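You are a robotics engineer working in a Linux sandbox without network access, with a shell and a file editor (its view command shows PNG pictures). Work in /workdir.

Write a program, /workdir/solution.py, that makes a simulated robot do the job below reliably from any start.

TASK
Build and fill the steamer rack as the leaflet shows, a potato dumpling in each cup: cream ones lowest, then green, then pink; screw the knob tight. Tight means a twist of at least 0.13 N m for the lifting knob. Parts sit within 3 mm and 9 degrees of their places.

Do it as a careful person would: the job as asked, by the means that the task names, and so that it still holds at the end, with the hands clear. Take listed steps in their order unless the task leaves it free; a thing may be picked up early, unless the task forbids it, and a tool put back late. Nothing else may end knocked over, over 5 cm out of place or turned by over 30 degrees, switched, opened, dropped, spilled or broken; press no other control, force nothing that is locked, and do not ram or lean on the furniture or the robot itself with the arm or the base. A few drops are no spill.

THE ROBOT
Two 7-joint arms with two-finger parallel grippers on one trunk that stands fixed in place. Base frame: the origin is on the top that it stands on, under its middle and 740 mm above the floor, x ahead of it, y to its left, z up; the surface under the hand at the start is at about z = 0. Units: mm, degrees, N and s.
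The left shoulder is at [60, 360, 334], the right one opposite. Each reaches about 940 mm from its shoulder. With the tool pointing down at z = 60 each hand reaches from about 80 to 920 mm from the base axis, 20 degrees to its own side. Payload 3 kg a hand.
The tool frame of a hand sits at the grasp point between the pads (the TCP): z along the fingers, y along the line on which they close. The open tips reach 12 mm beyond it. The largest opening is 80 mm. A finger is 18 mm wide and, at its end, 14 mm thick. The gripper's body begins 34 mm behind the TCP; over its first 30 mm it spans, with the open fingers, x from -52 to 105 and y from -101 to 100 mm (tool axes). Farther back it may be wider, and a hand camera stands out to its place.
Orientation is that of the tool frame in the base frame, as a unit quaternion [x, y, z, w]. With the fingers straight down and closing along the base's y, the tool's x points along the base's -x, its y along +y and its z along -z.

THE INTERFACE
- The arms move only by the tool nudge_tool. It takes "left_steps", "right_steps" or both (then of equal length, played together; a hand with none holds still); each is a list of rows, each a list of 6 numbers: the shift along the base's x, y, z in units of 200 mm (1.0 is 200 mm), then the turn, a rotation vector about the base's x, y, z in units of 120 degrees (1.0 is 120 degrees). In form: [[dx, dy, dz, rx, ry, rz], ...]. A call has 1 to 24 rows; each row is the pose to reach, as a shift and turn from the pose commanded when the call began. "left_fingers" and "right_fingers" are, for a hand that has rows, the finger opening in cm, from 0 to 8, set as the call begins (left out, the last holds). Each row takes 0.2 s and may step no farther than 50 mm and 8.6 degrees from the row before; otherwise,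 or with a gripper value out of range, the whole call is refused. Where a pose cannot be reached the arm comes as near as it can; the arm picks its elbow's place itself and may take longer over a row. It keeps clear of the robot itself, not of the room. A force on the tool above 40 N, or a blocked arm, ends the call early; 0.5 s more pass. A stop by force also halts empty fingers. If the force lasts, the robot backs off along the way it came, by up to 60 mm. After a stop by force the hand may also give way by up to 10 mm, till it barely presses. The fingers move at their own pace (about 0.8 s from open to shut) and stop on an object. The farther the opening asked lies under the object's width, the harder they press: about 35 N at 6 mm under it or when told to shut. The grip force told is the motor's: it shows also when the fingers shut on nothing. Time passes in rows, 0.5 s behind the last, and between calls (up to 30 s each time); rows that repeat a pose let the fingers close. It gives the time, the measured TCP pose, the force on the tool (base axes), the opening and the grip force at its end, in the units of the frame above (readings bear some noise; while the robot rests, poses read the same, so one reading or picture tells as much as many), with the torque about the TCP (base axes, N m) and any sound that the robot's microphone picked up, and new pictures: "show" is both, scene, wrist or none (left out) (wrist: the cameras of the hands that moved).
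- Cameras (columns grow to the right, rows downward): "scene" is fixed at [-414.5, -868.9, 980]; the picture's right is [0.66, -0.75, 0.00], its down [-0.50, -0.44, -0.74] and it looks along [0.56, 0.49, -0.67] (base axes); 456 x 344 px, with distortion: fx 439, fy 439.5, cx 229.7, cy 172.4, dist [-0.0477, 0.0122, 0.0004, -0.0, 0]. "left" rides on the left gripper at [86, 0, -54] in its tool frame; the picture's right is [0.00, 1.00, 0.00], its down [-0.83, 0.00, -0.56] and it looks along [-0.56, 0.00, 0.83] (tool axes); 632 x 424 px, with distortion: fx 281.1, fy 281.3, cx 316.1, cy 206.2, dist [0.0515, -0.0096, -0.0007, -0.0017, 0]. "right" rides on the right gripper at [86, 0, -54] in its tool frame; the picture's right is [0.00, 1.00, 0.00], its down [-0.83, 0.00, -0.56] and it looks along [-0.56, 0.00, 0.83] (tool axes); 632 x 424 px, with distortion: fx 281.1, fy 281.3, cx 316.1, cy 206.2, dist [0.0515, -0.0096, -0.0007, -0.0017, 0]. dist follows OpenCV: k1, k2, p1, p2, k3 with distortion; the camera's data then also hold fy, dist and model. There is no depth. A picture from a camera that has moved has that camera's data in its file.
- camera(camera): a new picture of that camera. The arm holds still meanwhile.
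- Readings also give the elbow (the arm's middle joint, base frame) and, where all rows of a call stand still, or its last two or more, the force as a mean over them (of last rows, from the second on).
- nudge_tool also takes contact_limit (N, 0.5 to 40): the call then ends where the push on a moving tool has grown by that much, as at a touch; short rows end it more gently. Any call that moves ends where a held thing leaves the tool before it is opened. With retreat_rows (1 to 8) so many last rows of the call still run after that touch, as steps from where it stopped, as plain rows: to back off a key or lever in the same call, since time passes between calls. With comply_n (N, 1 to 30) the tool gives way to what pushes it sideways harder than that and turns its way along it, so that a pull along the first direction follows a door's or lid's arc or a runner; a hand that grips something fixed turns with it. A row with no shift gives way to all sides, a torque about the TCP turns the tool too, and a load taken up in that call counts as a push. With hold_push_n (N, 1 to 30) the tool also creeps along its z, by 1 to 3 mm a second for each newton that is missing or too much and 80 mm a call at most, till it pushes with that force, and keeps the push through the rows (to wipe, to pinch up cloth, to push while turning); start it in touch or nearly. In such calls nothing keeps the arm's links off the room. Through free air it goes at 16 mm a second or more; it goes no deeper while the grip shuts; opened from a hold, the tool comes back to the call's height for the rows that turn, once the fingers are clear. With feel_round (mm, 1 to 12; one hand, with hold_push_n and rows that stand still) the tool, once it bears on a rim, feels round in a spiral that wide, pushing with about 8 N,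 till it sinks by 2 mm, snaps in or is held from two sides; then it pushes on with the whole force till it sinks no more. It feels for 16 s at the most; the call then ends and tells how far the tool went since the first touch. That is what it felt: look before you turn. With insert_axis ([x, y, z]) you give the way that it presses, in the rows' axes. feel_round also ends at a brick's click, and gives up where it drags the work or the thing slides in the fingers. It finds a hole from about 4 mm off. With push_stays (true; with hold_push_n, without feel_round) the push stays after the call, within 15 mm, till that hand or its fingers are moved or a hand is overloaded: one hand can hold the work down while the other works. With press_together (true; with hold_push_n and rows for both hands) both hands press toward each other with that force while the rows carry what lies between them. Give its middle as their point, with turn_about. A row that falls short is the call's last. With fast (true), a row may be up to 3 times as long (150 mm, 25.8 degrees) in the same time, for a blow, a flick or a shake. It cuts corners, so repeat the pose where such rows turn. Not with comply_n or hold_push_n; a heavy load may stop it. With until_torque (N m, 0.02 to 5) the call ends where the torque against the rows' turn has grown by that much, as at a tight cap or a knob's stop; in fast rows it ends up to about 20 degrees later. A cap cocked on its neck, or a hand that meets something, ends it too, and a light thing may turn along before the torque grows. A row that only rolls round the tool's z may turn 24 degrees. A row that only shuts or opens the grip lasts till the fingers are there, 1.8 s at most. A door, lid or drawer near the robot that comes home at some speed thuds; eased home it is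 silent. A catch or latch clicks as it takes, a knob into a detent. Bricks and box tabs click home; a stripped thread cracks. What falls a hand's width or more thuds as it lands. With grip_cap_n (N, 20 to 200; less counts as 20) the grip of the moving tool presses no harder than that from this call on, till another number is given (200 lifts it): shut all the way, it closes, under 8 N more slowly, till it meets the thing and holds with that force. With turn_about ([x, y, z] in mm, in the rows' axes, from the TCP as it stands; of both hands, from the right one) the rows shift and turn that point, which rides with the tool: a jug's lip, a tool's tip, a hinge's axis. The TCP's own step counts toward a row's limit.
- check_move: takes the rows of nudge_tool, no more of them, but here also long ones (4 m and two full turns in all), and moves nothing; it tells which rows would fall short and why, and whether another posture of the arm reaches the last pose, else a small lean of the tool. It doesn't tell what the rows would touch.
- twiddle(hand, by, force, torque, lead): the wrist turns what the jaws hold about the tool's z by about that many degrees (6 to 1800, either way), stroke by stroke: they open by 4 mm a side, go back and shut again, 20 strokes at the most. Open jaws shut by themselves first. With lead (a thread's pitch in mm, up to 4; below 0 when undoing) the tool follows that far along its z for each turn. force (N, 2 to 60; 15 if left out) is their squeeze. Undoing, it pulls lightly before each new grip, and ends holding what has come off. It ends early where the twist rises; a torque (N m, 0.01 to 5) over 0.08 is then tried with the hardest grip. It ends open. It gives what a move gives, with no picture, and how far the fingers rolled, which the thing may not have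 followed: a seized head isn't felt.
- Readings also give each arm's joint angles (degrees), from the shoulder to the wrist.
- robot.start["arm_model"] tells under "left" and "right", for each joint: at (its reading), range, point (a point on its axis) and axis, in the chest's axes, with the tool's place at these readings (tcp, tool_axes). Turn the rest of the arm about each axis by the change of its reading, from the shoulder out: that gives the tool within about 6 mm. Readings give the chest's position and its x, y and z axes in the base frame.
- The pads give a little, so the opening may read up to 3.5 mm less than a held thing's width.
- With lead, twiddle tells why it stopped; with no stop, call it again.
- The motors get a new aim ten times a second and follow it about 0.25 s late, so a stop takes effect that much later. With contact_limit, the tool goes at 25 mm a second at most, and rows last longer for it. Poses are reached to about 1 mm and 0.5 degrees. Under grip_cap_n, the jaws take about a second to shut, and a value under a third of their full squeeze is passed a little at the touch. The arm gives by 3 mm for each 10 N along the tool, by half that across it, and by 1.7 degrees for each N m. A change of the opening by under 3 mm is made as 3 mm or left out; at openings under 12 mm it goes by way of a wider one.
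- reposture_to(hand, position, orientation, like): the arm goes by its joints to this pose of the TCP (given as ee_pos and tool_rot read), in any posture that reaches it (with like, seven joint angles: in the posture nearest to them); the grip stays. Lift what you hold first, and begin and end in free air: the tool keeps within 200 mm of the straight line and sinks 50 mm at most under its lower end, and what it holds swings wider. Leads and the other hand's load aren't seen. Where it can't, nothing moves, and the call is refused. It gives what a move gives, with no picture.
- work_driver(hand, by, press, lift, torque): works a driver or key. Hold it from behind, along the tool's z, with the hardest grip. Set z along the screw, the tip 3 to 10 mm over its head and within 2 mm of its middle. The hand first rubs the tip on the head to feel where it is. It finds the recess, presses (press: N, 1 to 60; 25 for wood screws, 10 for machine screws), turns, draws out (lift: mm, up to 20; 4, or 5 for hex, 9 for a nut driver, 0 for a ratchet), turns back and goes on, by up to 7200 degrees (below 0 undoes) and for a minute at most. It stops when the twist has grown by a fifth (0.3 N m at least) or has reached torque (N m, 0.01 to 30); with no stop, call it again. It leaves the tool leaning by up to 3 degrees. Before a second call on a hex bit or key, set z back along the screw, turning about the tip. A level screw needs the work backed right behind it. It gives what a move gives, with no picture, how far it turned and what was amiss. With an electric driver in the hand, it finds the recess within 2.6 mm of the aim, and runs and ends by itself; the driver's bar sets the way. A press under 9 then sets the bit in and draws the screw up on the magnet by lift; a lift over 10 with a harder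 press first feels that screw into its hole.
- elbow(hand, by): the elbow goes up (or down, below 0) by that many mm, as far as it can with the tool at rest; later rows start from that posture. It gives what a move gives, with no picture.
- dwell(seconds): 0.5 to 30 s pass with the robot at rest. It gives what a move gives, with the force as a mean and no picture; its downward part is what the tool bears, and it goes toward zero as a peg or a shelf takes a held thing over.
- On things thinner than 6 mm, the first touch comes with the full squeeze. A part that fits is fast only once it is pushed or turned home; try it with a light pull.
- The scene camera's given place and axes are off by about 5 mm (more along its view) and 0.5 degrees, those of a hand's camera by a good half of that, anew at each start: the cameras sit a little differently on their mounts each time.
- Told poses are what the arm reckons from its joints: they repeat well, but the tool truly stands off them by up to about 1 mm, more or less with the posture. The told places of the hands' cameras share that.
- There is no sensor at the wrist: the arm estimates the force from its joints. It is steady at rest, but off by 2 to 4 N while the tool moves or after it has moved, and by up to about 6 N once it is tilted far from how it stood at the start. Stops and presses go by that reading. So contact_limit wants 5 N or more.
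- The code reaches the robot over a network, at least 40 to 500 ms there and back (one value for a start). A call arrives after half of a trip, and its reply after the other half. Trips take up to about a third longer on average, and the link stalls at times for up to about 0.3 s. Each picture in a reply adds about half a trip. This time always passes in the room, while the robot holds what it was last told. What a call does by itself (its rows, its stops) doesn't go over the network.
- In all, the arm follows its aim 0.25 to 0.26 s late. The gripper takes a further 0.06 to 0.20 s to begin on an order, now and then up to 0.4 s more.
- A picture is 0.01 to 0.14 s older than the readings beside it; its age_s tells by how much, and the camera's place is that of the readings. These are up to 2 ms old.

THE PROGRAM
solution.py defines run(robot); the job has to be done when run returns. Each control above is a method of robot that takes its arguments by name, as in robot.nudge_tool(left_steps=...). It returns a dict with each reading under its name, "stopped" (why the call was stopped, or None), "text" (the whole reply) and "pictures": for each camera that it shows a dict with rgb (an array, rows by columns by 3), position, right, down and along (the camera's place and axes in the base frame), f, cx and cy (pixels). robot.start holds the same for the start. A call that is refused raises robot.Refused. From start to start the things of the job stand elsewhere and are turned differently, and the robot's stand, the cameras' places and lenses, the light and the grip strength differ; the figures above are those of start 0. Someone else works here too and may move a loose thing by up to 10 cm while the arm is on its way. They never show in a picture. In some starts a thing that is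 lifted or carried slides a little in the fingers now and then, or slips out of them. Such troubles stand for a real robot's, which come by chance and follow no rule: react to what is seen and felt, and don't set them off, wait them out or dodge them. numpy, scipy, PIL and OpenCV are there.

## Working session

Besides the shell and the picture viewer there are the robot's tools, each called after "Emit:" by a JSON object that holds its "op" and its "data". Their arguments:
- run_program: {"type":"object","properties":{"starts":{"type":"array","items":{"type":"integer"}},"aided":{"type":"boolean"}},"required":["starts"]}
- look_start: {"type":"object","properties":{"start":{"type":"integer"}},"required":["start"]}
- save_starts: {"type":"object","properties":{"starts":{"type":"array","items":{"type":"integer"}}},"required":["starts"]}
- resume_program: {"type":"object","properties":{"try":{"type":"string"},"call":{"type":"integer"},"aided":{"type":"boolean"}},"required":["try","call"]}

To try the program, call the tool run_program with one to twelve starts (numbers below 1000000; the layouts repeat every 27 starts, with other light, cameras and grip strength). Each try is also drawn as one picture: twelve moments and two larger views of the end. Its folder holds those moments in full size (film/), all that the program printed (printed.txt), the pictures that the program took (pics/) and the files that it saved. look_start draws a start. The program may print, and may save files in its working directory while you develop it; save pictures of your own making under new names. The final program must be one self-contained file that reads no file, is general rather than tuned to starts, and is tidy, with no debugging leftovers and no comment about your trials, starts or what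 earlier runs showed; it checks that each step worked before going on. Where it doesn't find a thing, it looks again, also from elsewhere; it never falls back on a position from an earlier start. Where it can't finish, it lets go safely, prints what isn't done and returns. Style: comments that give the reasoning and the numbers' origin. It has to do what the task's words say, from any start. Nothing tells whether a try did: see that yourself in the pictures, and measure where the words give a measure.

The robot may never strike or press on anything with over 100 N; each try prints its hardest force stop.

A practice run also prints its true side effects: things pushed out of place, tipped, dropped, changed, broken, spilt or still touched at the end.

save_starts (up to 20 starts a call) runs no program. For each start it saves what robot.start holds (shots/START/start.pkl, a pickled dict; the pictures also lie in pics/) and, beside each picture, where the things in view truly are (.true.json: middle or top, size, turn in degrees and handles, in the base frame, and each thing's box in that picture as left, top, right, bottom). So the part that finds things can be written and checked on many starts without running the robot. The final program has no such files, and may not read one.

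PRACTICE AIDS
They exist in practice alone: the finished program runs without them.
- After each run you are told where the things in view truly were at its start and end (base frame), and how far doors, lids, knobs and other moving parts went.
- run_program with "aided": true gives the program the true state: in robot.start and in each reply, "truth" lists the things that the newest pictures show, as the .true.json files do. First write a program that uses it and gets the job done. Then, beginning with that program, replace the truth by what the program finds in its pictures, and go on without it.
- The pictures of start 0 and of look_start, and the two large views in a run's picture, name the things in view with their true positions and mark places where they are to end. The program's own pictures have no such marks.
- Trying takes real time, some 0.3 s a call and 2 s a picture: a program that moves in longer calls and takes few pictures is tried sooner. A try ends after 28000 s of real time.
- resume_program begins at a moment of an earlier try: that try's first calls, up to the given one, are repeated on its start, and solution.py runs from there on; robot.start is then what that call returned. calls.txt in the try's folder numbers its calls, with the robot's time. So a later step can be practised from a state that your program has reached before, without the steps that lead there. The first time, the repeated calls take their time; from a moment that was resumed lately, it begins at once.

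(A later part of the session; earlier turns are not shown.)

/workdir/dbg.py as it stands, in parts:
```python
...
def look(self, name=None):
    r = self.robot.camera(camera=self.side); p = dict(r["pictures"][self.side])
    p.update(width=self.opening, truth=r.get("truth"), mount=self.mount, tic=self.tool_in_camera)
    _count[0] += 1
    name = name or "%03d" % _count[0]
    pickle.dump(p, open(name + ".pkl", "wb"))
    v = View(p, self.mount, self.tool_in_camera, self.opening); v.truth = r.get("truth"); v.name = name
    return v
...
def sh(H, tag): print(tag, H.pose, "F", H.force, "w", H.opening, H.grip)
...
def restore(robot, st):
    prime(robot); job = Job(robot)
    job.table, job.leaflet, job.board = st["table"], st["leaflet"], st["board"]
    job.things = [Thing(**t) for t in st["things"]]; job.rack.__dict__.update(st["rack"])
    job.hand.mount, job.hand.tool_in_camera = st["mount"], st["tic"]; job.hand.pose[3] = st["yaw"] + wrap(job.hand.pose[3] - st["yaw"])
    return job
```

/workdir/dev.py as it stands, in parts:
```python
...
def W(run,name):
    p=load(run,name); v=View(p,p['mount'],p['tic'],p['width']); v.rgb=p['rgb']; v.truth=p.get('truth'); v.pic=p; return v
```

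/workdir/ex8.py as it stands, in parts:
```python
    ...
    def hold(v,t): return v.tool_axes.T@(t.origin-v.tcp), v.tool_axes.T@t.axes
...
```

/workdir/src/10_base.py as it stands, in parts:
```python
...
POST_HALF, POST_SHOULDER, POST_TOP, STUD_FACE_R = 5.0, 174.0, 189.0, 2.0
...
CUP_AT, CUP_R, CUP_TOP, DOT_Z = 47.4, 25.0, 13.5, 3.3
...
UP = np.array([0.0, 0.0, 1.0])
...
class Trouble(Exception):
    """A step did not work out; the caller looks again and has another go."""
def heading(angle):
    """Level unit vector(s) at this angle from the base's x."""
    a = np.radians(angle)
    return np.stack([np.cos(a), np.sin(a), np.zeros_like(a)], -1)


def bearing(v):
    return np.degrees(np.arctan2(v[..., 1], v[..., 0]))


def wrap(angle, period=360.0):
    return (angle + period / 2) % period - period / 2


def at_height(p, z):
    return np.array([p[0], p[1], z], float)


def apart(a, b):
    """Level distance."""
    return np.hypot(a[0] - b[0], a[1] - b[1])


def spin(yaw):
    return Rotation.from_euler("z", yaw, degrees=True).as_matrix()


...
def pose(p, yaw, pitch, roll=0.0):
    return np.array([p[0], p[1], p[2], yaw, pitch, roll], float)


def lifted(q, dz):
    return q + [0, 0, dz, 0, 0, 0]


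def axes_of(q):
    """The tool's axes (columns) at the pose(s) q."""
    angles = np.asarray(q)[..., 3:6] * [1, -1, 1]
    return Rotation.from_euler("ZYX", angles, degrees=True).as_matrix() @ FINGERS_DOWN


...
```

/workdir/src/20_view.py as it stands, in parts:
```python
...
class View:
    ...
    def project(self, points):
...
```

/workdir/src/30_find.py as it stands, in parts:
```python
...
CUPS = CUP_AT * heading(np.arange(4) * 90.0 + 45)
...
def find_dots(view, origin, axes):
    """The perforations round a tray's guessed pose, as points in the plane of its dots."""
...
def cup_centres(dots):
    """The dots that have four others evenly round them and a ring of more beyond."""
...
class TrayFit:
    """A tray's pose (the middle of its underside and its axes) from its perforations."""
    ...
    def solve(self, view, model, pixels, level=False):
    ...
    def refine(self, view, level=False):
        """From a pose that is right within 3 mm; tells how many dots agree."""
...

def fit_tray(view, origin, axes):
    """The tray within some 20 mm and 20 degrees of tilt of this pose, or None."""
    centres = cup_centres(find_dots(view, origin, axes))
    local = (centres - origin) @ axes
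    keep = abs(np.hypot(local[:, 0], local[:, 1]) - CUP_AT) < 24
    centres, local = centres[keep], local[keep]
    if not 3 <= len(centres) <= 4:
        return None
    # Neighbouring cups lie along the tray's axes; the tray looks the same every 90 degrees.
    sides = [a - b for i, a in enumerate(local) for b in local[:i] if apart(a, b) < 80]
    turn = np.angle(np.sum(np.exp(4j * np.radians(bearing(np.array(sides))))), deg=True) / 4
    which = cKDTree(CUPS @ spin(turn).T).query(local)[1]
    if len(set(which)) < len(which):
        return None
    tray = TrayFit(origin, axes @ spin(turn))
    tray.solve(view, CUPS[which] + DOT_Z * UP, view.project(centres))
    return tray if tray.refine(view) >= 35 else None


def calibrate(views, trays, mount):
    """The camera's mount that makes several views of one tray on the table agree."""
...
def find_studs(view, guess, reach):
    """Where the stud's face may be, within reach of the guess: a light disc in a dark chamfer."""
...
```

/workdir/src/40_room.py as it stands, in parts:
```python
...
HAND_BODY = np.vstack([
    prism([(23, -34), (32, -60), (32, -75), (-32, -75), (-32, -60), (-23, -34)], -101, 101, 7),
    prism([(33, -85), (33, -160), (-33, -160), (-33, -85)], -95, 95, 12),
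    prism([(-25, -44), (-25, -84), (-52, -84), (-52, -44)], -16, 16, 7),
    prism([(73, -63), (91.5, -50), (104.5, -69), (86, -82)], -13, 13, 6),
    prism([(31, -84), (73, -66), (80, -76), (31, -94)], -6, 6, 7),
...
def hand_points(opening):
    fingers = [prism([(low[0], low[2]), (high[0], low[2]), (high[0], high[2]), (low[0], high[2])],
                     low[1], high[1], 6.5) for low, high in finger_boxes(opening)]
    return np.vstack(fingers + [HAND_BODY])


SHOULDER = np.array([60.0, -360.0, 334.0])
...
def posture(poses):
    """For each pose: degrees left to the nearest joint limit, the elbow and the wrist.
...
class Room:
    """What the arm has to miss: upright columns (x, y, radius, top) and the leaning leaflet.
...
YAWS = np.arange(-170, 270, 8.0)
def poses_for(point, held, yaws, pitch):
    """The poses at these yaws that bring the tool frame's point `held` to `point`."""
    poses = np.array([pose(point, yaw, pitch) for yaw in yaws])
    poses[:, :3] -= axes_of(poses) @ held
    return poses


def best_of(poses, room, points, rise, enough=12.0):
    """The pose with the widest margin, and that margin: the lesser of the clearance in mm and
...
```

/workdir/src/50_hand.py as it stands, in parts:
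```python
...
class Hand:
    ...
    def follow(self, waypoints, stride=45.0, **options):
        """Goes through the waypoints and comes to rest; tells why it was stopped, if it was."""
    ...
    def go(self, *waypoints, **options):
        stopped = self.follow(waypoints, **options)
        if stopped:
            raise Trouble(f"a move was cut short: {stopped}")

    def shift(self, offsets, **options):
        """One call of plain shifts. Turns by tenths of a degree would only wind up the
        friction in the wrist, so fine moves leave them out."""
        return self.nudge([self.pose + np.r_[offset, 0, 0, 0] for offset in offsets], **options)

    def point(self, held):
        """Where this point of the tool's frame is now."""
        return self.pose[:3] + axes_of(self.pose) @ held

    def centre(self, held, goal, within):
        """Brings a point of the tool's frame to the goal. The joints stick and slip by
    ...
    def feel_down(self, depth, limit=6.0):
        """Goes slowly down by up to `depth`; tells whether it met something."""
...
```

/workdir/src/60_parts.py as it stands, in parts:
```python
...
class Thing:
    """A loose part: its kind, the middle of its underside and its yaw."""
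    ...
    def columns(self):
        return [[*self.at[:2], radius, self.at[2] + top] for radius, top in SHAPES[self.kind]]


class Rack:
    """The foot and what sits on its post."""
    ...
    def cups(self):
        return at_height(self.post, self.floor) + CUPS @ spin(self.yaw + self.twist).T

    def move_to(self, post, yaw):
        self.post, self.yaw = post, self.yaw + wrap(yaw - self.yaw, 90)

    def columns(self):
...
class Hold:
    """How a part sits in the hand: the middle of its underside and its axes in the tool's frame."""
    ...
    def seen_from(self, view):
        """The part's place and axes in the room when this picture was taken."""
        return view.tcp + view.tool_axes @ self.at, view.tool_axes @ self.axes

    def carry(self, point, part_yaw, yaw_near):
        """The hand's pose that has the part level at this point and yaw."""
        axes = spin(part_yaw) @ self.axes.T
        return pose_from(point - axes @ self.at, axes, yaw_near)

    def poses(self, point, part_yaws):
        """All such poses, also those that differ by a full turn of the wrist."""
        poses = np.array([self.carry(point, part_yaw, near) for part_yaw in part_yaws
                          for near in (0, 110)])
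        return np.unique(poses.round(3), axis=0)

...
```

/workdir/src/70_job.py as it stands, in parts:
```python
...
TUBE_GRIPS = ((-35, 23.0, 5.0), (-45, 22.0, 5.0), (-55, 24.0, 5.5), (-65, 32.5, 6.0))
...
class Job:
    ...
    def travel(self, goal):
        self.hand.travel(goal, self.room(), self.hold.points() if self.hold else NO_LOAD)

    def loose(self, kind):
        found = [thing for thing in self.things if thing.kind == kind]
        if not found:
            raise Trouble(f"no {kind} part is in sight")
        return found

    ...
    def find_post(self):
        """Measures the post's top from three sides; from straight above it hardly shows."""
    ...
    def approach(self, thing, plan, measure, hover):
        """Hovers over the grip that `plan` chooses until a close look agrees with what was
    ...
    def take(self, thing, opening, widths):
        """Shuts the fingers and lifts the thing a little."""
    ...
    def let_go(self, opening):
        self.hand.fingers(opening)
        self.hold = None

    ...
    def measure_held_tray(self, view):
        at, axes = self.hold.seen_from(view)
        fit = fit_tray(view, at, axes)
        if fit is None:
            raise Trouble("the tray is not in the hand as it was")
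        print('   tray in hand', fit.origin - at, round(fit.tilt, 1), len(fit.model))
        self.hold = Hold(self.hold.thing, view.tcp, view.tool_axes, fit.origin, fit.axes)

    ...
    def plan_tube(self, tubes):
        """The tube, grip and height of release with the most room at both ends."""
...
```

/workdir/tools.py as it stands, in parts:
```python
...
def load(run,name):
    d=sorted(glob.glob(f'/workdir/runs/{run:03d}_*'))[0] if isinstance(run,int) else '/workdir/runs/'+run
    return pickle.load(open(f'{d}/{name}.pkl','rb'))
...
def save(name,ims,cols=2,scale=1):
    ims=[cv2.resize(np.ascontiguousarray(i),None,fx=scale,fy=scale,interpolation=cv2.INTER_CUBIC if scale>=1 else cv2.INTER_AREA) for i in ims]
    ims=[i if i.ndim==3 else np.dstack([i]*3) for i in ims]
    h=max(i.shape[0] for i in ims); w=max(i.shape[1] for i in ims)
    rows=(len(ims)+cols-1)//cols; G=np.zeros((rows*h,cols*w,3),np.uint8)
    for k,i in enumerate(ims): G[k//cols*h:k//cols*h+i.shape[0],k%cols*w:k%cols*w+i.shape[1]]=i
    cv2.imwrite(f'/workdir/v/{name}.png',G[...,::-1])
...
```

```bash
cd /workdir && cat src/70_job.py; cat dbg.py ex9.py mk.sh dev.py
```

```text
# ---------------------------------------------------------------- the job

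# Pitch, height of the TCP and how far it stays short of the tube's axis. The flatter
# grips are as low as the hand's body allows; only they pass the post at the lowest storey.
TUBE_GRIPS = ((-35, 23.0, 5.0), (-45, 22.0, 5.0), (-55, 24.0, 5.5), (-65, 32.5, 6.0))
DUMPLING_PITCHES = (-45, -35, -25, -15, 12, 20)


def dumpling_in_hand(pitch):
    """A dumpling's middle in the tool's frame: near the pads' lowest corner, since the
    fingers have to stay above the cup's rim."""
    return np.array([np.clip(pitch / 6, -3.5, 3.5), 0, 7.0])


def finger_depth(pitch):
    """How far the fingers reach below the TCP."""
    return 12 * np.cos(np.radians(pitch)) + 9 * abs(np.sin(np.radians(pitch)))


class Job:
    def __init__(self, robot):
        self.robot = robot
        self.hand = Hand(robot, "right")
        self.table = self.leaflet = self.hold = None
        self.things, self.board = [], []
        self.rack = Rack()

    # ------------------------------------------------------------ looking

    def room(self, without=None):
        columns = [c for thing in self.things if thing is not without for c in thing.columns()]
        rack = self.rack.columns() if self.rack.post is not None else []
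        return Room(columns + self.board + rack, self.leaflet)

    def travel(self, goal):
        self.hand.travel(goal, self.room(), self.hold.points() if self.hold else NO_LOAD)

    def loose(self, kind):
        found = [thing for thing in self.things if thing.kind == kind]
        if not found:
            raise Trouble(f"no {kind} part is in sight")
        return found

    def survey(self):
        """Looks over the table from above the post's and the leaflet's reach."""
        hand, views = self.hand, []
        sweep = [-430, -130, 170] if hand.pose[1] < -130 else [170, -130, -430]
        hand.go(lifted(hand.pose, np.clip(250 - hand.pose[2], 0, None)))
        for y in sweep:
            hand.go(hand.aimed_at([390, y, 0], 425, 0, -38))
            views.append(hand.look())
        if self.table is None:
            self.table = table_tint(views[1])
        self.take_stock(views)
        return views

    def take_stock(self, views):
        table, rack = self.table, self.rack
        self.leaflet = find_leaflet(views, table) or self.leaflet
        discs = {"tray": (TRAY_R, PLATE), "lid": (LID_R, PLATE), "foot": (FOOT_R, FOOT_RIM)}
        seen = []
        for view in views:
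            found = find_discs(view, table, discs)
            found += [("tube", at) for at in find_tubes(view, *below_camera(view, TUBE_H))]
            found += [("knob", at) for at in find_knobs(view, table)]
            found = [Thing(kind, at_height(at, 0)) for kind, at in found]
            found += [Thing(*dumpling) for dumpling in find_dumplings(view, table)]
            seen += [(apart(thing.at, view.eye), thing) for thing in found]
        self.things = []
        bare = Room([], self.leaflet)
        # Of several sightings of one thing, the steepest is the truest.
        for _, thing in sorted(seen, key=lambda sighting: sighting[0]):
            if bare.gap(thing.at[None], 1)[0] > 0 and all(
                    apart(thing.at, other.at) > 20 for other in self.things):
                self.things.append(thing)
        feet = [thing for thing in self.things if thing.kind == "foot"]
        self.things = [thing for thing in self.things if thing.kind != "foot"]
        if feet and not rack.parts:
            rack.post = feet[0].at
        if rack.post is None:
            raise Trouble("the foot is not in sight")
        self.things = [thing for thing in self.things if apart(thing.at, rack.post) > 75]
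        self.board += [[*thing.at[:2], 52, BOARD_TOP] for thing in self.things
                       if thing.at[2] > 0 and all(apart(thing.at, c) > 20 for c in self.board)]

    def calibrate(self):
        """The camera sits some millimetres off its told place; the post allows half of one."""
        hand, views, fits = self.hand, [], []
        tray = max(self.loose("tray"), key=lambda thing: thing.at[0])
        for yaw, pitch in ((-10, -34), (60, -10), (125, -34)):
            self.travel(hand.aimed_at(tray.at, 190, yaw, pitch))
            views.append(hand.look())
            fits.append(fit_tray(views[-1], tray.at, np.eye(3)))
            if fits[-1] is None:
                raise Trouble("the tray's perforations were not found")
        mount, slack = calibrate(views, fits, hand.mount)
        if slack > 0.6:
            raise Trouble("the views of the tray do not agree")
        hand.mount = mount

    def find_post(self):
        """Measures the post's top from three sides; from straight above it hardly shows."""
        hand, rack = self.hand, self.rack
        shift, axes = hand.tool_in_camera
        eye = at_height(rack.post, max(268, rack.seat + 112))
        middle, _ = best_of(poses_for(eye, axes.T @ -shift, YAWS, -20), self.room(),
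                            hand_points(hand.opening), 0, 20)
        views = []
        for way in (-100, 0, 100):
            self.travel(middle + np.r_[28 * heading(middle[3] + way), 0, 0, 0])
            views.append(hand.look())
        post = fit_post(views, rack.post, 20)
        if post is None:
            raise Trouble("the post is not where it was")
        print('   post', post)
        rack.move_to(*post)

    def approach(self, thing, plan, measure, hover):
        """Hovers over the grip that `plan` chooses until a close look agrees with what was
        known of the thing. Returns the grip, moved to where the thing was last seen."""
        for _ in range(4):
            grip, opening = plan()
            if self.hand.pose[2] < grip[2] + hover - 5 or abs(self.hand.opening - opening) > 3:
                self.hand.fingers(opening)
            self.travel(lifted(grip, hover))
            before = thing.at, thing.yaw
            measure(self.hand.look(), thing)
            turn = wrap(thing.yaw - before[1], 90)
            if np.linalg.norm(thing.at - before[0]) < 6 and abs(turn) < 4:
                return pose(thing.at + spin(turn) @ (grip[:3] - before[0]), grip[3] + turn, grip[4])
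        raise Trouble(f"the {thing.kind} part does not keep still")

    def take(self, thing, opening, widths):
        """Shuts the fingers and lifts the thing a little."""
        hand = self.hand
        hand.fingers(opening)
        if not widths[0] < hand.opening < widths[1] or hand.grip < 1:
            raise Trouble(f"the fingers missed the {thing.kind} part")
        self.things.remove(thing)
        self.hold = Hold(thing, hand.pose[:3], axes_of(hand.pose), thing.at, spin(thing.yaw))
        hand.go(lifted(hand.pose, 35), stride=10)

    def let_go(self, opening):
        self.hand.fingers(opening)
        self.hold = None

    # ------------------------------------------------------------ parts on the post

    def thread(self, part_yaws, measure, body):
        """Sets the held part on the post and lowers it to just above its seat."""
        hand, rack = self.hand, self.rack
        seated, _ = best_of(self.hold.poses(at_height(rack.post, rack.seat + body), part_yaws),
                            self.room(), HAND_BODY, POST_TOP - rack.seat)
        part_yaw = bearing((axes_of(seated) @ self.hold.axes)[:, 0])

        def over(z):
            return self.hold.carry(at_height(rack.post, z), part_yaw, seated[3])

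        self.travel(over(POST_TOP + 8))
        measure(hand.look())
        hand.go(over(POST_TOP + 3), stride=5)
        hand.centre(self.hold.at, at_height(rack.post, POST_TOP + 3), 0.8)
        if hand.feel_down(POST_TOP - POST_SHOULDER):
            raise Trouble("the part met the stud")
        view = hand.look()
        measure(view)
        studs = find_studs(view, rack.post, 2.5)
        print('   stud', [s - rack.post for s in studs], hand.point(self.hold.at) - rack.post)
        if not studs:
            raise Trouble("the stud does not show in the hole")
        rack.post = at_height(studs[0], 0)
        hand.centre(self.hold.at, at_height(rack.post, POST_SHOULDER + 3), 0.35)
        # Small circles on the way down let the chamfer guide the part in.
        row = np.arange(1, 24)
        circles = 1.7 * np.clip(np.minimum(row, 22 - row) / 2, 0, 1)[:, None] * heading(60.0 * row)
        stopped = hand.shift(circles - np.outer(np.minimum(row / 22, 1) * 9, UP), contact_limit=12)
        measure(hand.look())
        print('   wiggled', stopped, hand.point(self.hold.at) - rack.post, hand.force)
        if hand.point(self.hold.at)[2] > POST_SHOULDER - 2:
            raise Trouble("the part caught on the post's shoulder")
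        stopped = hand.follow([over(rack.seat + body + 1)], stride=5, contact_limit=8)
        print('   lowered', stopped, hand.point(self.hold.at) - rack.post, hand.force)

    # ------------------------------------------------------------ trays

    def plan_tray(self, tray):
        """Across the outside of one cup, a little outward of its middle: held so, a tray
        stays level, and the camera sees it whole and looks down its hole."""
        ways = tray.yaw + 45 + np.arange(-270, 361, 90.0)
        poses = np.array([pose(tray.at + (CUP_AT + 4.5) * heading(way) + 18 * UP, way, -45)
                          for way in ways])
        grip, clearance = best_of(poses, self.room(tray), hand_points(62), 60)
        if clearance < 2:
            raise Trouble("there is no room to take the tray")
        return grip, 62

    @staticmethod
    def measure_tray(view, tray):
        fit = fit_tray(view, tray.at, np.eye(3))
        if fit is None:
            raise Trouble("the tray is not where it was")
        tray.at, tray.yaw = at_height(fit.origin, 0), fit.yaw

    def measure_held_tray(self, view):
        at, axes = self.hold.seen_from(view)
        fit = fit_tray(view, at, axes)
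        if fit is None:
            raise Trouble("the tray is not in the hand as it was")
        print('   tray in hand', fit.origin - at, round(fit.tilt, 1), len(fit.model))
        self.hold = Hold(self.hold.thing, view.tcp, view.tool_axes, fit.origin, fit.axes)

    def add_tray(self):
        hand, rack = self.hand, self.rack
        self.find_post()
        tray = min(self.loose("tray"), key=lambda thing: apart(thing.at, SHOULDER))
        grip = self.approach(tray, lambda: self.plan_tray(tray), self.measure_tray, 28)
        hand.go(lifted(grip, 7), stride=12)
        # The cups are low: the fingertips go down till they touch the plate.
        hand.feel_down(11)
        self.take(tray, 0, (45, 52))
        self.measure_held_tray(hand.look())
        self.thread(rack.yaw + np.arange(4) * 90, self.measure_held_tray, 0)
        self.let_go(62)
        hand.go(lifted(hand.pose, 50))
        fit = fit_tray(hand.look(), at_height(rack.post, rack.seat), spin(rack.yaw))
        print('   seated', fit.origin - rack.post, wrap(fit.yaw - rack.yaw, 90), fit.tilt)
        rack.parts.append("tray")
        rack.twist, rack.filled = wrap(fit.yaw - rack.yaw, 90), set()

    # ------------------------------------------------------------ tubes

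    def plan_tube(self, tubes):
        """The tube, grip and height of release with the most room at both ends."""
        rack, plans = self.rack, []
        for pitch, height, short in TUBE_GRIPS:
            held = axes_of(pose(UP, 0, pitch)).T @ [-short, 0, -height]
            for early in (0, 12, 36):
                _, there = best_of(poses_for(at_height(rack.post, rack.seat + early), held, YAWS, pitch),
                                   self.room(), HAND_BODY, POST_TOP - rack.seat - early)
                if there > 4:
                    break
            for tube in tubes if there > 4 else ():
                grip, here = best_of(poses_for(tube.at, held, YAWS, pitch), self.room(tube),
                                     hand_points(40), 60)
                plans.append((min(here, 8) + min(there, 8) / 2 - early / 9 - abs(pitch + 45) / 20,
                              here, tube, grip, early))
        plans = [plan for plan in plans if plan[1] > 2]
        if not plans:
            raise Trouble("there is no room to take a tube")
        return max(plans, key=lambda plan: plan[0])[2:]

    @staticmethod
    def measure_tube(view, tube):
        found = find_tubes(view, at_height(tube.at, TUBE_H), 40)
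        if not found:
            raise Trouble("the tube is not where it was")
        tube.at = at_height(min(found, key=lambda at: apart(at, tube.at)), 0)

    def measure_held_tube(self, view):
        at, axes = self.hold.seen_from(view)
        top = at + TUBE_H * axes[:, 2]
        found = find_tubes(view, top, 24)
        print('   tube in hand', [f - top for f in found], [fit_circle(view, view.light, f, 7.5, 2)[1] for f in found])
        if not found:
            raise Trouble("the tube is not in the hand as it was")
        self.hold = Hold(self.hold.thing, view.tcp, view.tool_axes, at + found[0] - top, axes)

    def add_tube(self):
        hand, rack = self.hand, self.rack
        tube, grip, early = self.plan_tube(self.loose("tube"))
        print('   plan', tube.at, grip, early)
        grip = self.approach(tube, lambda: (self.plan_tube([tube])[1], 40), self.measure_tube, 32)
        hand.go(grip, stride=8)
        self.take(tube, 0, (18, 25))
        self.measure_held_tube(hand.look())
        self.thread(np.arange(0, 360, 8.0), self.measure_held_tube, early)
        self.let_go(40)
        rack.parts.append("tube")

    # ------------------------------------------------------------ dumplings

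    def plan_dumpling(self, colour):
        """The next cup, its dumpling, and the poses to take it and to set it down.

        A dumpling stays upright if both poses have the same pitch. The cups on the robot's
        side and the dumplings near its shoulder allow few pitches, so all are matched up."""
        rack, room, dumplings = self.rack, self.room(), self.loose(colour)
        grips = {(dumpling, pitch): self.plan_grip(dumpling, pitch)
                 for dumpling in dumplings for pitch in DUMPLING_PITCHES}
        cups, plans = sorted(set(range(4)) - rack.filled), {}
        for cup in cups:
            places = {pitch: best_of(self.over_cup(cup, pitch, YAWS), room, hand_points(46),
                                     POST_TOP - rack.floor - 20) for pitch in DUMPLING_PITCHES}
            for dumpling in dumplings:
                options = [(min(here, there, 7) + (here + there) / 20 - abs(lean - pitch) / 4
                            - abs(pitch + 25) / 60 - abs(place[3] - grip[3]) / 300, grip, place)
                           for lean, (place, there) in places.items()
                           for (other, pitch), (grip, here) in grips.items()
                           if other is dumpling and min(here, there) > 1 and abs(lean - pitch) < 30]
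                plans[cup, dumpling] = max(options, key=lambda o: o[0], default=(-50, None, None))
        count = min(len(cups), len(dumplings))
        matches = [list(zip(order, chosen)) for order in permutations(cups, count)
                   for chosen in combinations(dumplings, count)]
        match = max(matches, key=lambda pairs: sum(-np.exp(-plans[pair][0] / 3) for pair in pairs))
        cup, dumpling = min(match, key=lambda pair: (plans[pair][1] is None, plans[pair][0]))
        if plans[cup, dumpling][1] is None:
            raise Trouble("no dumpling can be brought to an empty cup")
        print('   margins', [round(plans[p][0], 1) for p in match])
        return cup, dumpling, *plans[cup, dumpling][1:]

    def plan_grip(self, dumpling, pitch):
        poses = poses_for(dumpling.at + DUMPLING_H / 2 * UP, dumpling_in_hand(pitch), YAWS, pitch)
        return best_of(poses, self.room(dumpling), hand_points(54), 80)

    def over_cup(self, cup, pitch, yaws):
        """Poses with the dumpling over the cup's middle and the fingertips just above its rim."""
        poses = poses_for(self.rack.cups()[cup], dumpling_in_hand(pitch), yaws, pitch)
        poses[:, 2] = self.rack.floor + CUP_TOP + finger_depth(pitch) + 12
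        return poses

    def measure_dumpling(self, view, dumpling):
        found = [at for colour, at in find_dumplings(view, self.table)
                 if colour == dumpling.kind and apart(at, dumpling.at) < 30]
        if not found:
            raise Trouble("the dumpling is not where it was")
        dumpling.at = found[0]

    def add_dumpling(self, colour):
        hand, rack = self.hand, self.rack
        cup, dumpling, grip, place = self.plan_dumpling(colour)
        pitch = grip[4]
        print('   plan', cup, dumpling.at, grip, place)
        grip = self.approach(dumpling, lambda: (self.plan_grip(dumpling, pitch)[0], 54),
                             self.measure_dumpling, 34)
        hand.go(grip, stride=8)
        self.take(dumpling, 34.5, (33, 40))
        print('   grip', hand.opening, hand.grip)
        hand.look()
        self.travel(lifted(place, 15))
        hand.look()
        hand.go(lifted(place, -10.5), stride=5)
        self.let_go(46)
        hand.go(lifted(hand.pose, 45))
        hand.look()
        rack.filled.add(cup)

    def steps(self):
        yield "the camera's calibration", self.calibrate
        for colour in COLOURS:
            yield f"the tray for the {colour} dumplings", self.add_tray
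            yield f"the tube for the {colour} dumplings", self.add_tube
            for number in range(1, 5):
                yield f"{colour} dumpling {number}", lambda colour=colour: self.add_dumpling(colour)

# ---- development only
import pickle
np.set_printoptions(suppress=True, precision=2, linewidth=200)
_look = Hand.look
_count = [0]
def look(self, name=None):
    r = self.robot.camera(camera=self.side); p = dict(r["pictures"][self.side])
    p.update(width=self.opening, truth=r.get("truth"), mount=self.mount, tic=self.tool_in_camera)
    _count[0] += 1
    name = name or "%03d" % _count[0]
    pickle.dump(p, open(name + ".pkl", "wb"))
    v = View(p, self.mount, self.tool_in_camera, self.opening); v.truth = r.get("truth"); v.name = name
    return v
Hand.look = look
def sh(H, tag): print(tag, H.pose, "F", H.force, "w", H.opening, H.grip)
def truth(v, k): return [t for t in v.truth if k in t["name"]]
def tr(v, *ks):
    for k in ks:
        for t in truth(v, k): print("     T", t["name"], t["centre"], t["yaw"], t["tilt"])
def prime(robot):
    s = dict(robot.dwell(seconds=0.5)); p = robot.camera(camera="right")["pictures"]["right"]
    s["pictures"] = dict(right=p, left=p); robot.start = s
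class Counted:
    def __init__(s, robot): s._r = robot; s.n = 0; s.start = robot.start; s.Refused = robot.Refused
    def __getattr__(s, k):
        f = getattr(s._r, k)
        def g(**a):
            s.n += 1; return f(**a)
        return g
def keep(job, k, n):
    import copy
    st = dict(table=job.table, leaflet=job.leaflet, board=job.board, things=[t.__dict__ for t in job.things], rack=job.rack.__dict__, mount=job.hand.mount, tic=job.hand.tool_in_camera, yaw=job.hand.pose[3])
    pickle.dump(st, open("state%02d.pkl" % k, "wb"))
def restore(robot, st):
    prime(robot); job = Job(robot)
    job.table, job.leaflet, job.board = st["table"], st["leaflet"], st["board"]
    job.things = [Thing(**t) for t in st["things"]]; job.rack.__dict__.update(st["rack"])
    job.hand.mount, job.hand.tool_in_camera = st["mount"], st["tic"]; job.hand.pose[3] = st["yaw"] + wrap(job.hand.pose[3] - st["yaw"])
    return job
def run(robot):
    robot=Counted(robot)
    Hand(robot,'left').go(pose([380,480,500],0,0))
    job=Job(robot); views=job.survey()
    for k,(name,step) in enumerate(job.steps()):
        keep(job,k,robot.n); print(k,name,'call',robot.n,'pic',_count[0])
        if k==7: break
        for n in range(3):
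            try: step(); break
            except Trouble as t:
                print('TROUBLE',t)
                if job.hold: return
                job.survey()
        if k==0:
            for v in views: v.remount(job.hand.mount)
            job.take_stock(views)
    job.find_post(); tr(job.hand.look(),'plain','tray','tube'); print(job.rack.cups())
#!/bin/bash
# mk.sh [extra files]: solution.py = src + extras
cd /workdir; python - "$@" <<'PY'
import glob,sys
parts=[open(f).read().rstrip('\n')+'\n' for f in sorted(glob.glob('src/[0-9]*.py'))+sys.argv[1:]]
open('solution.py','w').write('\n\n'.join(parts))
PY
python -m py_compile solution.py
import glob, pickle, os, sys
from tools import load, save, plane
exec(''.join(open(f).read() for f in sorted(glob.glob('/workdir/src/[0-9]*.py'))))
np.set_printoptions(suppress=True,precision=2,linewidth=170)
_s=pickle.load(open('/workdir/shots/0/start.pkl','rb')); _p=_s['pictures']['right']; _A=camera_axes(_p)
TIC=(_A.T@(np.array(_s['right_ee_pos'])-_p['position']),_A.T@Rotation.from_quat(_s['right_tool_rot']).as_matrix())
def V(run,name,mount=np.zeros(6)):
    p=load(run,name); v=View(p,mount,TIC,p['width']); v.rgb=p['rgb']; v.truth=p.get('truth'); v.pic=p; return v
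R7=['007_start%d'%s for s in (29,34,39,44,49)]
def u8(a,lo,hi): return (np.clip((np.nan_to_num(a)-lo)/(hi-lo),0,1)*255).astype(np.uint8)
def W(run,name):
    p=load(run,name); v=View(p,p['mount'],p['tic'],p['width']); v.rgb=p['rgb']; v.truth=p.get('truth'); v.pic=p; return v
```

```bash
cd /workdir && ls runs runs/015_start29 runs/015_start29/film && cat runs/015_start29/printed.txt && tail -22 runs/015_start29/calls.txt | cut -c1-400
```

```text
runs:
003_start0
004_start0
005_start1
006_start1
007_start29
007_start34
007_start39
007_start44
007_start49
008_start1
008_start29
008_start44
009_start1
010_start1
011_start1
012_start1
013_start29
014_start29
015_start29

runs/015_start29:
001.pkl
002.pkl
003.pkl
004.pkl
005.pkl
006.pkl
007.pkl
008.pkl
009.pkl
010.pkl
011.pkl
012.pkl
calls.txt
film
film.png
pics
printed.txt
solution.py
state00.pkl
state01.pkl

runs/015_start29/film:
00_0s.png
01_5s.png
02_13s.png
03_19s.png
04_27s.png
05_34s.png
06_34s.png
07_40s.png
08_45s.png
09_50s.png
10_57s.png
11_57s.png
0 the camera's calibration call 8 pic 3
1 the tray for the cream dumplings call 14 pic 6
   post (array([ 348.56, -232.67,    0.  ]), np.float64(85.313768759049))
   tray in hand [-8.31  1.99 -1.19] 1.0 68
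TROUBLE a move was cut short: stopped in row 20 (right hand): the held thing left the tool; the commanded pose is now the measured one
10 19.6 s camera
11 23.1 s nudge_tool
12 23.2 s camera
13 26.8 s nudge_tool
14 26.9 s camera
15 34.0 s nudge_tool
16 34.1 s camera
17 35.9 s nudge_tool
18 36.0 s camera
19 37.8 s nudge_tool
20 38.0 s camera
21 39.8 s nudge_tool
22 42.9 s nudge_tool
23 43.1 s camera
24 44.9 s nudge_tool
25 45.1 s camera
26 46.7 s nudge_tool
27 48.7 s nudge_tool
28 50.2 s nudge_tool
29 52.0 s nudge_tool
30 52.2 s camera
31 56.7 s nudge_tool
```

```bash
cd /workdir && cat > ex10.py <<'EOF'
def run(robot):
    st=pickle.load(open('/workdir/runs/015_start29/state01.pkl','rb'))
    job=restore(robot,st); H=job.hand
    job.rack.move_to(np.array([348.56,-232.67,0]),85.31)
    tray=min(job.loose("tray"), key=lambda thing: apart(thing.at, H.pose))
    job.things.remove(tray)
    v=H.look(); fit=fit_tray(v,tray.at+35*UP,np.eye(3))
    job.hold=Hold(tray,v.tcp,v.tool_axes,fit.origin,fit.axes)
    sh(H,'start')
    q=H.pose.copy()
    def step(goal,stride):
        s=H.follow([goal],stride=stride); sh(H,s)
        job.measure_held_tray(H.look())
    for dz in (30,60,100,160): step(lifted(q,dz),10)
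    q=H.pose.copy()
    for stride in (15,28,45):
        step(q+[0,100,0,0,0,0],stride); step(q,stride); step(q+[0,0,0,40,0,0],stride); step(q,stride); step(lifted(q,-120),stride); step(q,stride)
EOF
./mk.sh dbg.py ex10.py
```

```text
(no output)
```

Emit:
{"op": "resume_program", "data": {"try": "015_start29", "call": 30, "aided": true}}

```text
start 29: the program crashed; ended at 78 s after 21 calls; force stops 0; side effects: steam tray0 is still touched; picture: runs/016_start29/film.png
truly, at the start (base frame, mm): steamer foot middle [348.0, -232.0, 94.0], turned -95.0 degrees; plain dumpling middle [224.0, -610.0, 25.0], turned -89.0 degrees; plain dumpling middle [368.0, -606.0, 25.0], turned -89.0 degrees; plain dumpling middle [296.0, -608.0, 25.0], turned -89.0 degrees; plain dumpling middle [221.0, -474.0, 25.0], turned -89.0 degrees; steamer tray middle [244.0, -24.0, 9.0], turned -81.0 degrees; spacer tube middle [181.0, -142.0, 14.0], turned -81.0 degrees; spinach dumpling middle [366.0, -538.0, 25.0], turned -89.0 degrees; spinach dumpling middle [363.0, -402.0, 25.0], turned -89.0 degrees; spinach dumpling middle [223.0, -542.0, 25.0], turned -89.0 degrees; spinach dumpling middle [295.0, -540.0, 25.0], turned -89.0 degrees; steamer tray middle [449.0, -19.0, 9.0], turned -103.0 degrees; spacer tube middle [225.0, -168.0, 14.0], turned -110.0 degrees; beet dumpling middle [293.0, -472.0, 25.0], turned -89.0 degrees; beet dumpling middle [365.0, -470.0, 25.0], turned -89.0 degrees; beet dumpling middle [220.0, -406.0, 25.0], turned -89.0 degrees
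truly, at the end (base frame, mm): steamer foot middle [348.0, -232.0, 94.0], turned -95.0 degrees; plain dumpling middle [224.0, -610.0, 25.0], turned -89.0 degrees; plain dumpling middle [368.0, -606.0, 25.0], turned -89.0 degrees; plain dumpling middle [296.0, -608.0, 25.0], turned -89.0 degrees; plain dumpling middle [221.0, -474.0, 25.0], turned -89.0 degrees; steamer tray middle [242.0, -16.0, 52.0], turned -85.0 degrees; spacer tube middle [181.0, -142.0, 14.0], turned -81.0 degrees; spinach dumpling middle [366.0, -538.0, 25.0], turned -89.0 degrees; spinach dumpling middle [363.0, -402.0, 25.0], turned -89.0 degrees; spinach dumpling middle [223.0, -542.0, 25.0], turned -89.0 degrees; spinach dumpling middle [295.0, -540.0, 25.0], turned -89.0 degrees; steamer tray middle [449.0, -19.0, 9.0], turned -103.0 degrees; spacer tube middle [225.0, -168.0, 14.0], turned -110.0 degrees; beet dumpling middle [293.0, -472.0, 25.0], turned -89.0 degrees; beet dumpling middle [365.0, -470.0, 25.0], turned -89.0 degrees; beet dumpling middle [220.0, -406.0, 25.0], turned -89.0 degrees
start [276.    17.4   52.9   53.58 -45.19   0.02] F [-1.1  0.  -0.7] w 48.1 24.8
None [275.7   17.1   82.6   53.48 -45.31   0.03] F [-1.1  1.6 -0.9] w 48.1 24.6
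   tray in hand [  4.15   5.43 -11.99] 30.2 68
None [276.2   17.5  113.    53.48 -45.31   0.03] F [-1.9  1.9 -1.3] w 48.1 24.8
   tray in hand [  6.93   9.18 -11.25] 47.3 64
None [275.6   18.1  152.9   53.48 -45.31   0.03] F [-1.7  0.1 -0.5] w 48.1 24.8
   tray in hand [ 0.42  0.56 -0.51] 48.2 63
None [276.    17.   212.8   53.48 -45.31   0.03] F [ 0.4  3.1 -2.5] w 48.1 24.5
   tray in hand [ 0.01  0.01 -0.01] 48.2 62
None [276.   116.8  213.2   53.97 -45.13   0.02] F [-2.3  1.4  0. ] w 48.1 25.1
   tray in hand [ 0.01  0.03 -0.01] 48.4 62
None [276.2   16.9  212.4   53.38 -45.17  -0.06] F [-1.   1.2 -1.4] w 48.1 25.2
   tray in hand [ 0.02  0.03 -0.02] 48.4 62
None [275.9   17.5  213.    93.13 -45.26  -0.27] F [-0.7  3.   0. ] w 48.1 24.5
   tray in hand [-0.01  0.03 -0.06] 48.3 62
None [275.9   16.7  212.9   53.77 -45.61   0.32] F [-0.8  1.8 -1.3] w 48.1 24.5
   tray in hand [ 0.03  0.02 -0.02] 48.0 61
None [276.2   17.2   92.8   53.38 -45.17  -0.06] F [0.2 0.2 0.5] w 48.1 24.9
Traceback (most recent call last):
  File "solution.py", line 1393, in run
    step(q+[0,100,0,0,0,0],stride); step(q,stride); step(q+[0,0,0,40,0,0],stride); step(q,stride); step(lifted(q,-120),stride); step(q,stride)
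                                                                                                   ~~~~^^^^^^^^^^^^^^^^^^^^^^^
  File "solution.py", line 1389, in step
    job.measure_held_tray(H.look())
    ~~~~~~~~~~~~~~~~~~~~~^^^^^^^^^^
  File "solution.py", line 1187, in measure_held_tray
    raise Trouble("the tray is not in the hand as it was")
<run_path>.Trouble: the tray is not in the hand as it was
```

```bash
cd /workdir
python - <<'EOF'
import re
p='src/30_find.py'; s=open(p).read()
a=s.index('def fit_tray(view'); b=s.index('def calibrate(')
s=s[:a]+'''def fit_tray(view, origin, axes, cups=3):
    """The tray within some 20 mm and 20 degrees of tilt of this pose, or None.
    At least so many empty cups have to show; fewer than two leave it level."""
    centres = cup_centres(find_dots(view, origin, axes))
    local = (centres - origin) @ axes
    keep = abs(np.hypot(local[:, 0], local[:, 1]) - CUP_AT) < 24
    centres, local = centres[keep], local[keep]
    if not cups <= len(centres) <= 4:
        return None
    # Neighbouring cups lie along the tray's axes; the tray looks the same every 90 degrees.
    ways = [bearing(a - b) + 45 * (apart(a, b) > 80) for a, b in combinations(local, 2)]
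    ways = np.radians(ways or [bearing(local[0]) + 45])
    turn = np.angle(np.sum(np.exp(4j * ways)), deg=True) / 4
    which = cKDTree(CUPS @ spin(turn).T).query(local)[1]
    if len(set(which)) < len(which):
        return None
    axes = axes @ spin(turn)
    tray = TrayFit(np.mean(centres - (CUPS[which] + DOT_Z * UP) @ axes.T, axis=0), axes)
    if len(centres) > 1:
        tray.solve(view, CUPS[which] + DOT_Z * UP, view.project(centres))
    return tray if tray.refine(view, level=len(centres) < 2) >= 12 * cups else None


'''+s[b:]
open(p,'w').write(s)

p='src/70_job.py'; s=open(p).read()
a=s.index('    def thread(self'); b=s.index('    # ------------------------------------------------------------ tubes')
s=s[:a]+'''    def lowest_on_post(self, poses):
        """Of these poses with a part on its seat, the best one, raised as far as it takes
        for the camera to stay above the post; the part slides down the rest by itself."""
        room = self.room()
        for rest in range(0, 60, 3):
            best, margin = best_of(lifted(poses, rest), room, HAND_BODY,
                                   POST_TOP + 8 - self.rack.seat - rest)
            if margin > 3:
                return best, rest
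        raise Trouble("the hand has no room at the post")

    def thread(self, part_yaws, measure):
        """Sets the held part on the post and lowers it."""
        hand, rack = self.hand, self.rack
        lowest, rest = self.lowest_on_post(self.hold.poses(at_height(rack.post, rack.seat), part_yaws))
        part_yaw = bearing((axes_of(lowest) @ self.hold.axes)[:, 0])
        print('   lowest', lowest, rest)

        def over(z):
            return self.hold.carry(at_height(rack.post, z), part_yaw, lowest[3])

        self.travel(over(POST_TOP + 8))
        measure(hand.look())
        hand.go(over(POST_TOP + 3), stride=5)
        hand.centre(self.hold.at, at_height(rack.post, POST_TOP + 3), 0.8)
        if hand.feel_down(POST_TOP - POST_SHOULDER):
            raise Trouble("the part met the stud")
        view = hand.look()
        measure(view)
        studs = find_studs(view, rack.post, 2.5)
        print('   stud', [s - rack.post for s in studs], hand.point(self.hold.at) - rack.post)
        if studs:
            rack.post = at_height(studs[0], 0)
        hand.centre(self.hold.at, at_height(rack.post, POST_SHOULDER + 3), 0.35)
        # Small circles on the way down let the chamfer guide the part in.
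        row = np.arange(1, 24)
        circles = 1.7 * np.clip(np.minimum(row, 22 - row) / 2, 0, 1)[:, None] * heading(60.0 * row)
        stopped = hand.shift(circles - np.outer(np.minimum(row / 22, 1) * 9, UP), contact_limit=12)
        measure(hand.look())
        print('   wiggled', stopped, hand.point(self.hold.at) - rack.post, hand.force)
        if hand.point(self.hold.at)[2] > POST_SHOULDER - 2:
            raise Trouble("the part caught on the post's shoulder")
        stopped = hand.follow([over(rack.seat + rest + 1)], stride=5, contact_limit=8)
        print('   lowered', stopped, hand.point(self.hold.at) - rack.post, hand.force)

    # ------------------------------------------------------------ trays

    def plan_tray(self, tray):
        """By the hub, with the pads' lower corners in the gaps between the cups."""
        ways = tray.yaw + np.arange(-270, 361, 90.0)
        held = axes_of(pose(UP, 0, -45)).T @ [-2.1, 0, -22]
        grip, clearance = best_of(poses_for(tray.at, held, ways, -45), self.room(tray),
                                  hand_points(34), 60)
        if clearance < 2:
            raise Trouble("there is no room to take the tray")
        return grip, 34

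    @staticmethod
    def measure_tray(view, tray):
        fit = fit_tray(view, tray.at, np.eye(3), 2)
        if fit is None:
            raise Trouble("the tray is not where it was")
        print('   tray', fit.origin, fit.yaw, fit.tilt, len(fit.model))
        tray.at, tray.yaw = at_height(fit.origin, 0), fit.yaw

    def measure_held_tray(self, view):
        at, axes = self.hold.seen_from(view)
        fit = fit_tray(view, at, axes, 2)
        if fit is None:
            raise Trouble("the tray is not in the hand as it was")
        print('   tray in hand', fit.origin - at, round(fit.tilt, 1), round(wrap(fit.yaw - bearing(axes[:, 0]), 90), 1), len(fit.model))
        self.hold = Hold(self.hold.thing, view.tcp, view.tool_axes, fit.origin, fit.axes)

    def add_tray(self):
        hand, rack = self.hand, self.rack
        self.find_post()
        tray = min(self.loose("tray"), key=lambda thing: apart(thing.at, SHOULDER))
        grip = self.approach(tray, lambda: self.plan_tray(tray), self.measure_tray, 28)
        hand.go(lifted(grip, 12), stride=8)
        hand.centre(np.zeros(3), lifted(grip, 12)[:3], 0.7)
        print('   met', hand.feel_down(12), hand.pose - grip)
        self.take(tray, 0, (22, 27))
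        print('   grip', hand.opening, hand.grip)
        self.measure_held_tray(hand.look())
        self.thread(rack.yaw + np.arange(4) * 90, self.measure_held_tray)
        self.let_go(34)
        hand.go(lifted(hand.pose, 50))
        fit = fit_tray(hand.look(), at_height(rack.post, rack.seat), spin(rack.yaw), 2)
        print('   seated', fit.origin - rack.post, wrap(fit.yaw - rack.yaw, 90), fit.tilt)
        rack.parts.append("tray")
        rack.twist, rack.filled = wrap(fit.yaw - rack.yaw, 90), set()

'''+s[b:]
a=s.index('    def plan_tube(self'); b=s.index('    @staticmethod\n    def measure_tube')
s=s[:a]+'''    def plan_tube(self, tubes):
        """The tube and grip with the most room."""
        plans = []
        for pitch, height, short in TUBE_GRIPS:
            held = axes_of(pose(UP, 0, pitch)).T @ [-short, 0, -height]
            for tube in tubes:
                grip, margin = best_of(poses_for(tube.at, held, YAWS, pitch), self.room(tube),
                                       hand_points(40), 60)
                if margin > 2:
                    plans.append((min(margin, 8) - abs(pitch + 45) / 5, tube, grip))
        if not plans:
            raise Trouble("there is no room to take a tube")
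        return max(plans, key=lambda plan: plan[0])[1:]

'''+s[b:]
s=s.replace("tube, grip, early = self.plan_tube","tube, grip = self.plan_tube").replace("print('   plan', tube.at, grip, early)","print('   plan', tube.at, grip)").replace("self.measure_held_tube, early)","self.measure_held_tube)")
s=s.replace("TUBE_GRIPS = ((-35, 23.0, 5.0), (-45, 22.0, 5.0), (-55, 24.0, 5.5), (-65, 32.5, 6.0))","TUBE_GRIPS = ((-38, 23.0, 5.0), (-45, 22.0, 4.0), (-55, 24.0, 5.5))")
open(p,'w').write(s)
EOF
./mk.sh dbg.py ex9.py
```

```text
(no output)
```

Emit:
{"op": "run_program", "data": {"starts": [29], "aided": true}}

```text
start 29: the program ran to its end; ended at 53 s after 30 calls; force stops 0; side effects: steam tray0 is still touched; picture: runs/017_start29/film.png
truly, at the start (base frame, mm): steamer foot middle [348.0, -232.0, 94.0], turned -95.0 degrees; plain dumpling middle [224.0, -610.0, 25.0], turned -89.0 degrees; plain dumpling middle [368.0, -606.0, 25.0], turned -89.0 degrees; plain dumpling middle [296.0, -608.0, 25.0], turned -89.0 degrees; plain dumpling middle [221.0, -474.0, 25.0], turned -89.0 degrees; steamer tray middle [244.0, -24.0, 9.0], turned -81.0 degrees; spacer tube middle [181.0, -142.0, 14.0], turned -81.0 degrees; spinach dumpling middle [366.0, -538.0, 25.0], turned -89.0 degrees; spinach dumpling middle [363.0, -402.0, 25.0], turned -89.0 degrees; spinach dumpling middle [223.0, -542.0, 25.0], turned -89.0 degrees; spinach dumpling middle [295.0, -540.0, 25.0], turned -89.0 degrees; steamer tray middle [449.0, -19.0, 9.0], turned -103.0 degrees; spacer tube middle [225.0, -168.0, 14.0], turned -110.0 degrees; beet dumpling middle [293.0, -472.0, 25.0], turned -89.0 degrees; beet dumpling middle [365.0, -470.0, 25.0], turned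 -89.0 degrees; beet dumpling middle [220.0, -406.0, 25.0], turned -89.0 degrees
truly, at the end (base frame, mm): steamer foot middle [348.0, -232.0, 94.0], turned -95.0 degrees; plain dumpling middle [224.0, -610.0, 25.0], turned -89.0 degrees; plain dumpling middle [368.0, -606.0, 25.0], turned -89.0 degrees; plain dumpling middle [296.0, -608.0, 25.0], turned -89.0 degrees; plain dumpling middle [221.0, -474.0, 25.0], turned -89.0 degrees; steamer tray middle [244.0, -24.0, 44.0], turned -81.0 degrees; spacer tube middle [181.0, -142.0, 14.0], turned -81.0 degrees; spinach dumpling middle [366.0, -538.0, 25.0], turned -89.0 degrees; spinach dumpling middle [363.0, -402.0, 25.0], turned -89.0 degrees; spinach dumpling middle [223.0, -542.0, 25.0], turned -89.0 degrees; spinach dumpling middle [295.0, -540.0, 25.0], turned -89.0 degrees; steamer tray middle [449.0, -19.0, 9.0], turned -103.0 degrees; spacer tube middle [225.0, -168.0, 14.0], turned -110.0 degrees; beet dumpling middle [293.0, -472.0, 25.0], turned -89.0 degrees; beet dumpling middle [365.0, -470.0, 25.0], turned -89.0 degrees; beet dumpling middle [220.0, -406.0, 25.0], turned -89.0 degrees
0 the camera's calibration call 8 pic 3
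1 the tray for the cream dumplings call 14 pic 6
   post (array([ 348.7 , -232.73,    0.  ]), np.float64(84.56524343961404))
   tray [244.79 -24.42  -0.  ] 8.920084619613872 0.1322148070994987 39
   tray [244.8  -24.58   0.12] 8.929154719036822 0.08028604126005343 44
   met False [-0.38  0.11  0.2   0.05  0.29 -0.34]
   grip 24.4 24.9
   tray in hand [ 0.    1.13 -0.4 ] 0.1 -0.0 36
TROUBLE the hand has no room at the post
```

```bash
cd /workdir && cat > t7.py <<'EOF'
from dev import *
v=W('017_start29','012'); save(v.rgb,'a') if 0 else None
from PIL import Image
Image.fromarray(np.hstack([W('017_start29','011').rgb,v.rgb])).save('v/a.png')
st=pickle.load(open('runs/017_start29/state01.pkl','rb'))
rack=Rack(); rack.move_to(np.array([348.7,-232.7,0]),84.6)
things=[Thing(**t) for t in st['things']]
room=Room([c for t in things for c in t.columns()]+st['board']+rack.columns(),st['leaflet'])
held = axes_of(pose(UP, 0, -45)).T @ [-2.1, 0, -22]
for z in (26,60,75,80,84,90,120):
    P=poses_for(at_height(rack.post,z),held,rack.yaw+np.arange(-180,181,90),-45)
    print(z,room.clearance(P,HAND_BODY),posture(P)[0],posture(lifted(P,197-z))[0])
EOF
python t7.py
```

```text
26 [-99.   -99.    -4.27  -4.27 -99.  ] [-94.38  -3.86  11.    11.   -16.02] [-94.38  -3.86  11.    11.    -6.52]
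60 [-99.   -99.    -1.21  -1.21 -99.  ] [-94.38  -3.86  11.    11.   -12.59] [-94.38  -3.86  11.    11.    -6.52]
75 [-99.   -99.     3.86   3.86 -99.  ] [-94.38  -3.86  11.    11.   -10.32] [-94.38  -3.86  11.    11.    -6.52]
80 [-99.   -99.     4.24   4.24 -99.  ] [-94.38  -3.86  11.    11.    -9.6 ] [-94.38  -3.86  11.    11.    -6.52]
84 [-99.   -99.     4.24   4.24 -99.  ] [-94.38  -3.86  11.    11.    -8.78] [-94.38  -3.86  11.    11.    -6.52]
90 [-99.   -99.     4.24   4.24 -99.  ] [-94.38  -3.86  11.    11.    -8.83] [-94.38  -3.86  11.    11.    -6.52]
120 [-99.   -99.     7.31   7.31 -99.  ] [-94.38  -3.86  11.    11.    -8.68] [-94.38  -3.86  11.    11.    -6.52]
```

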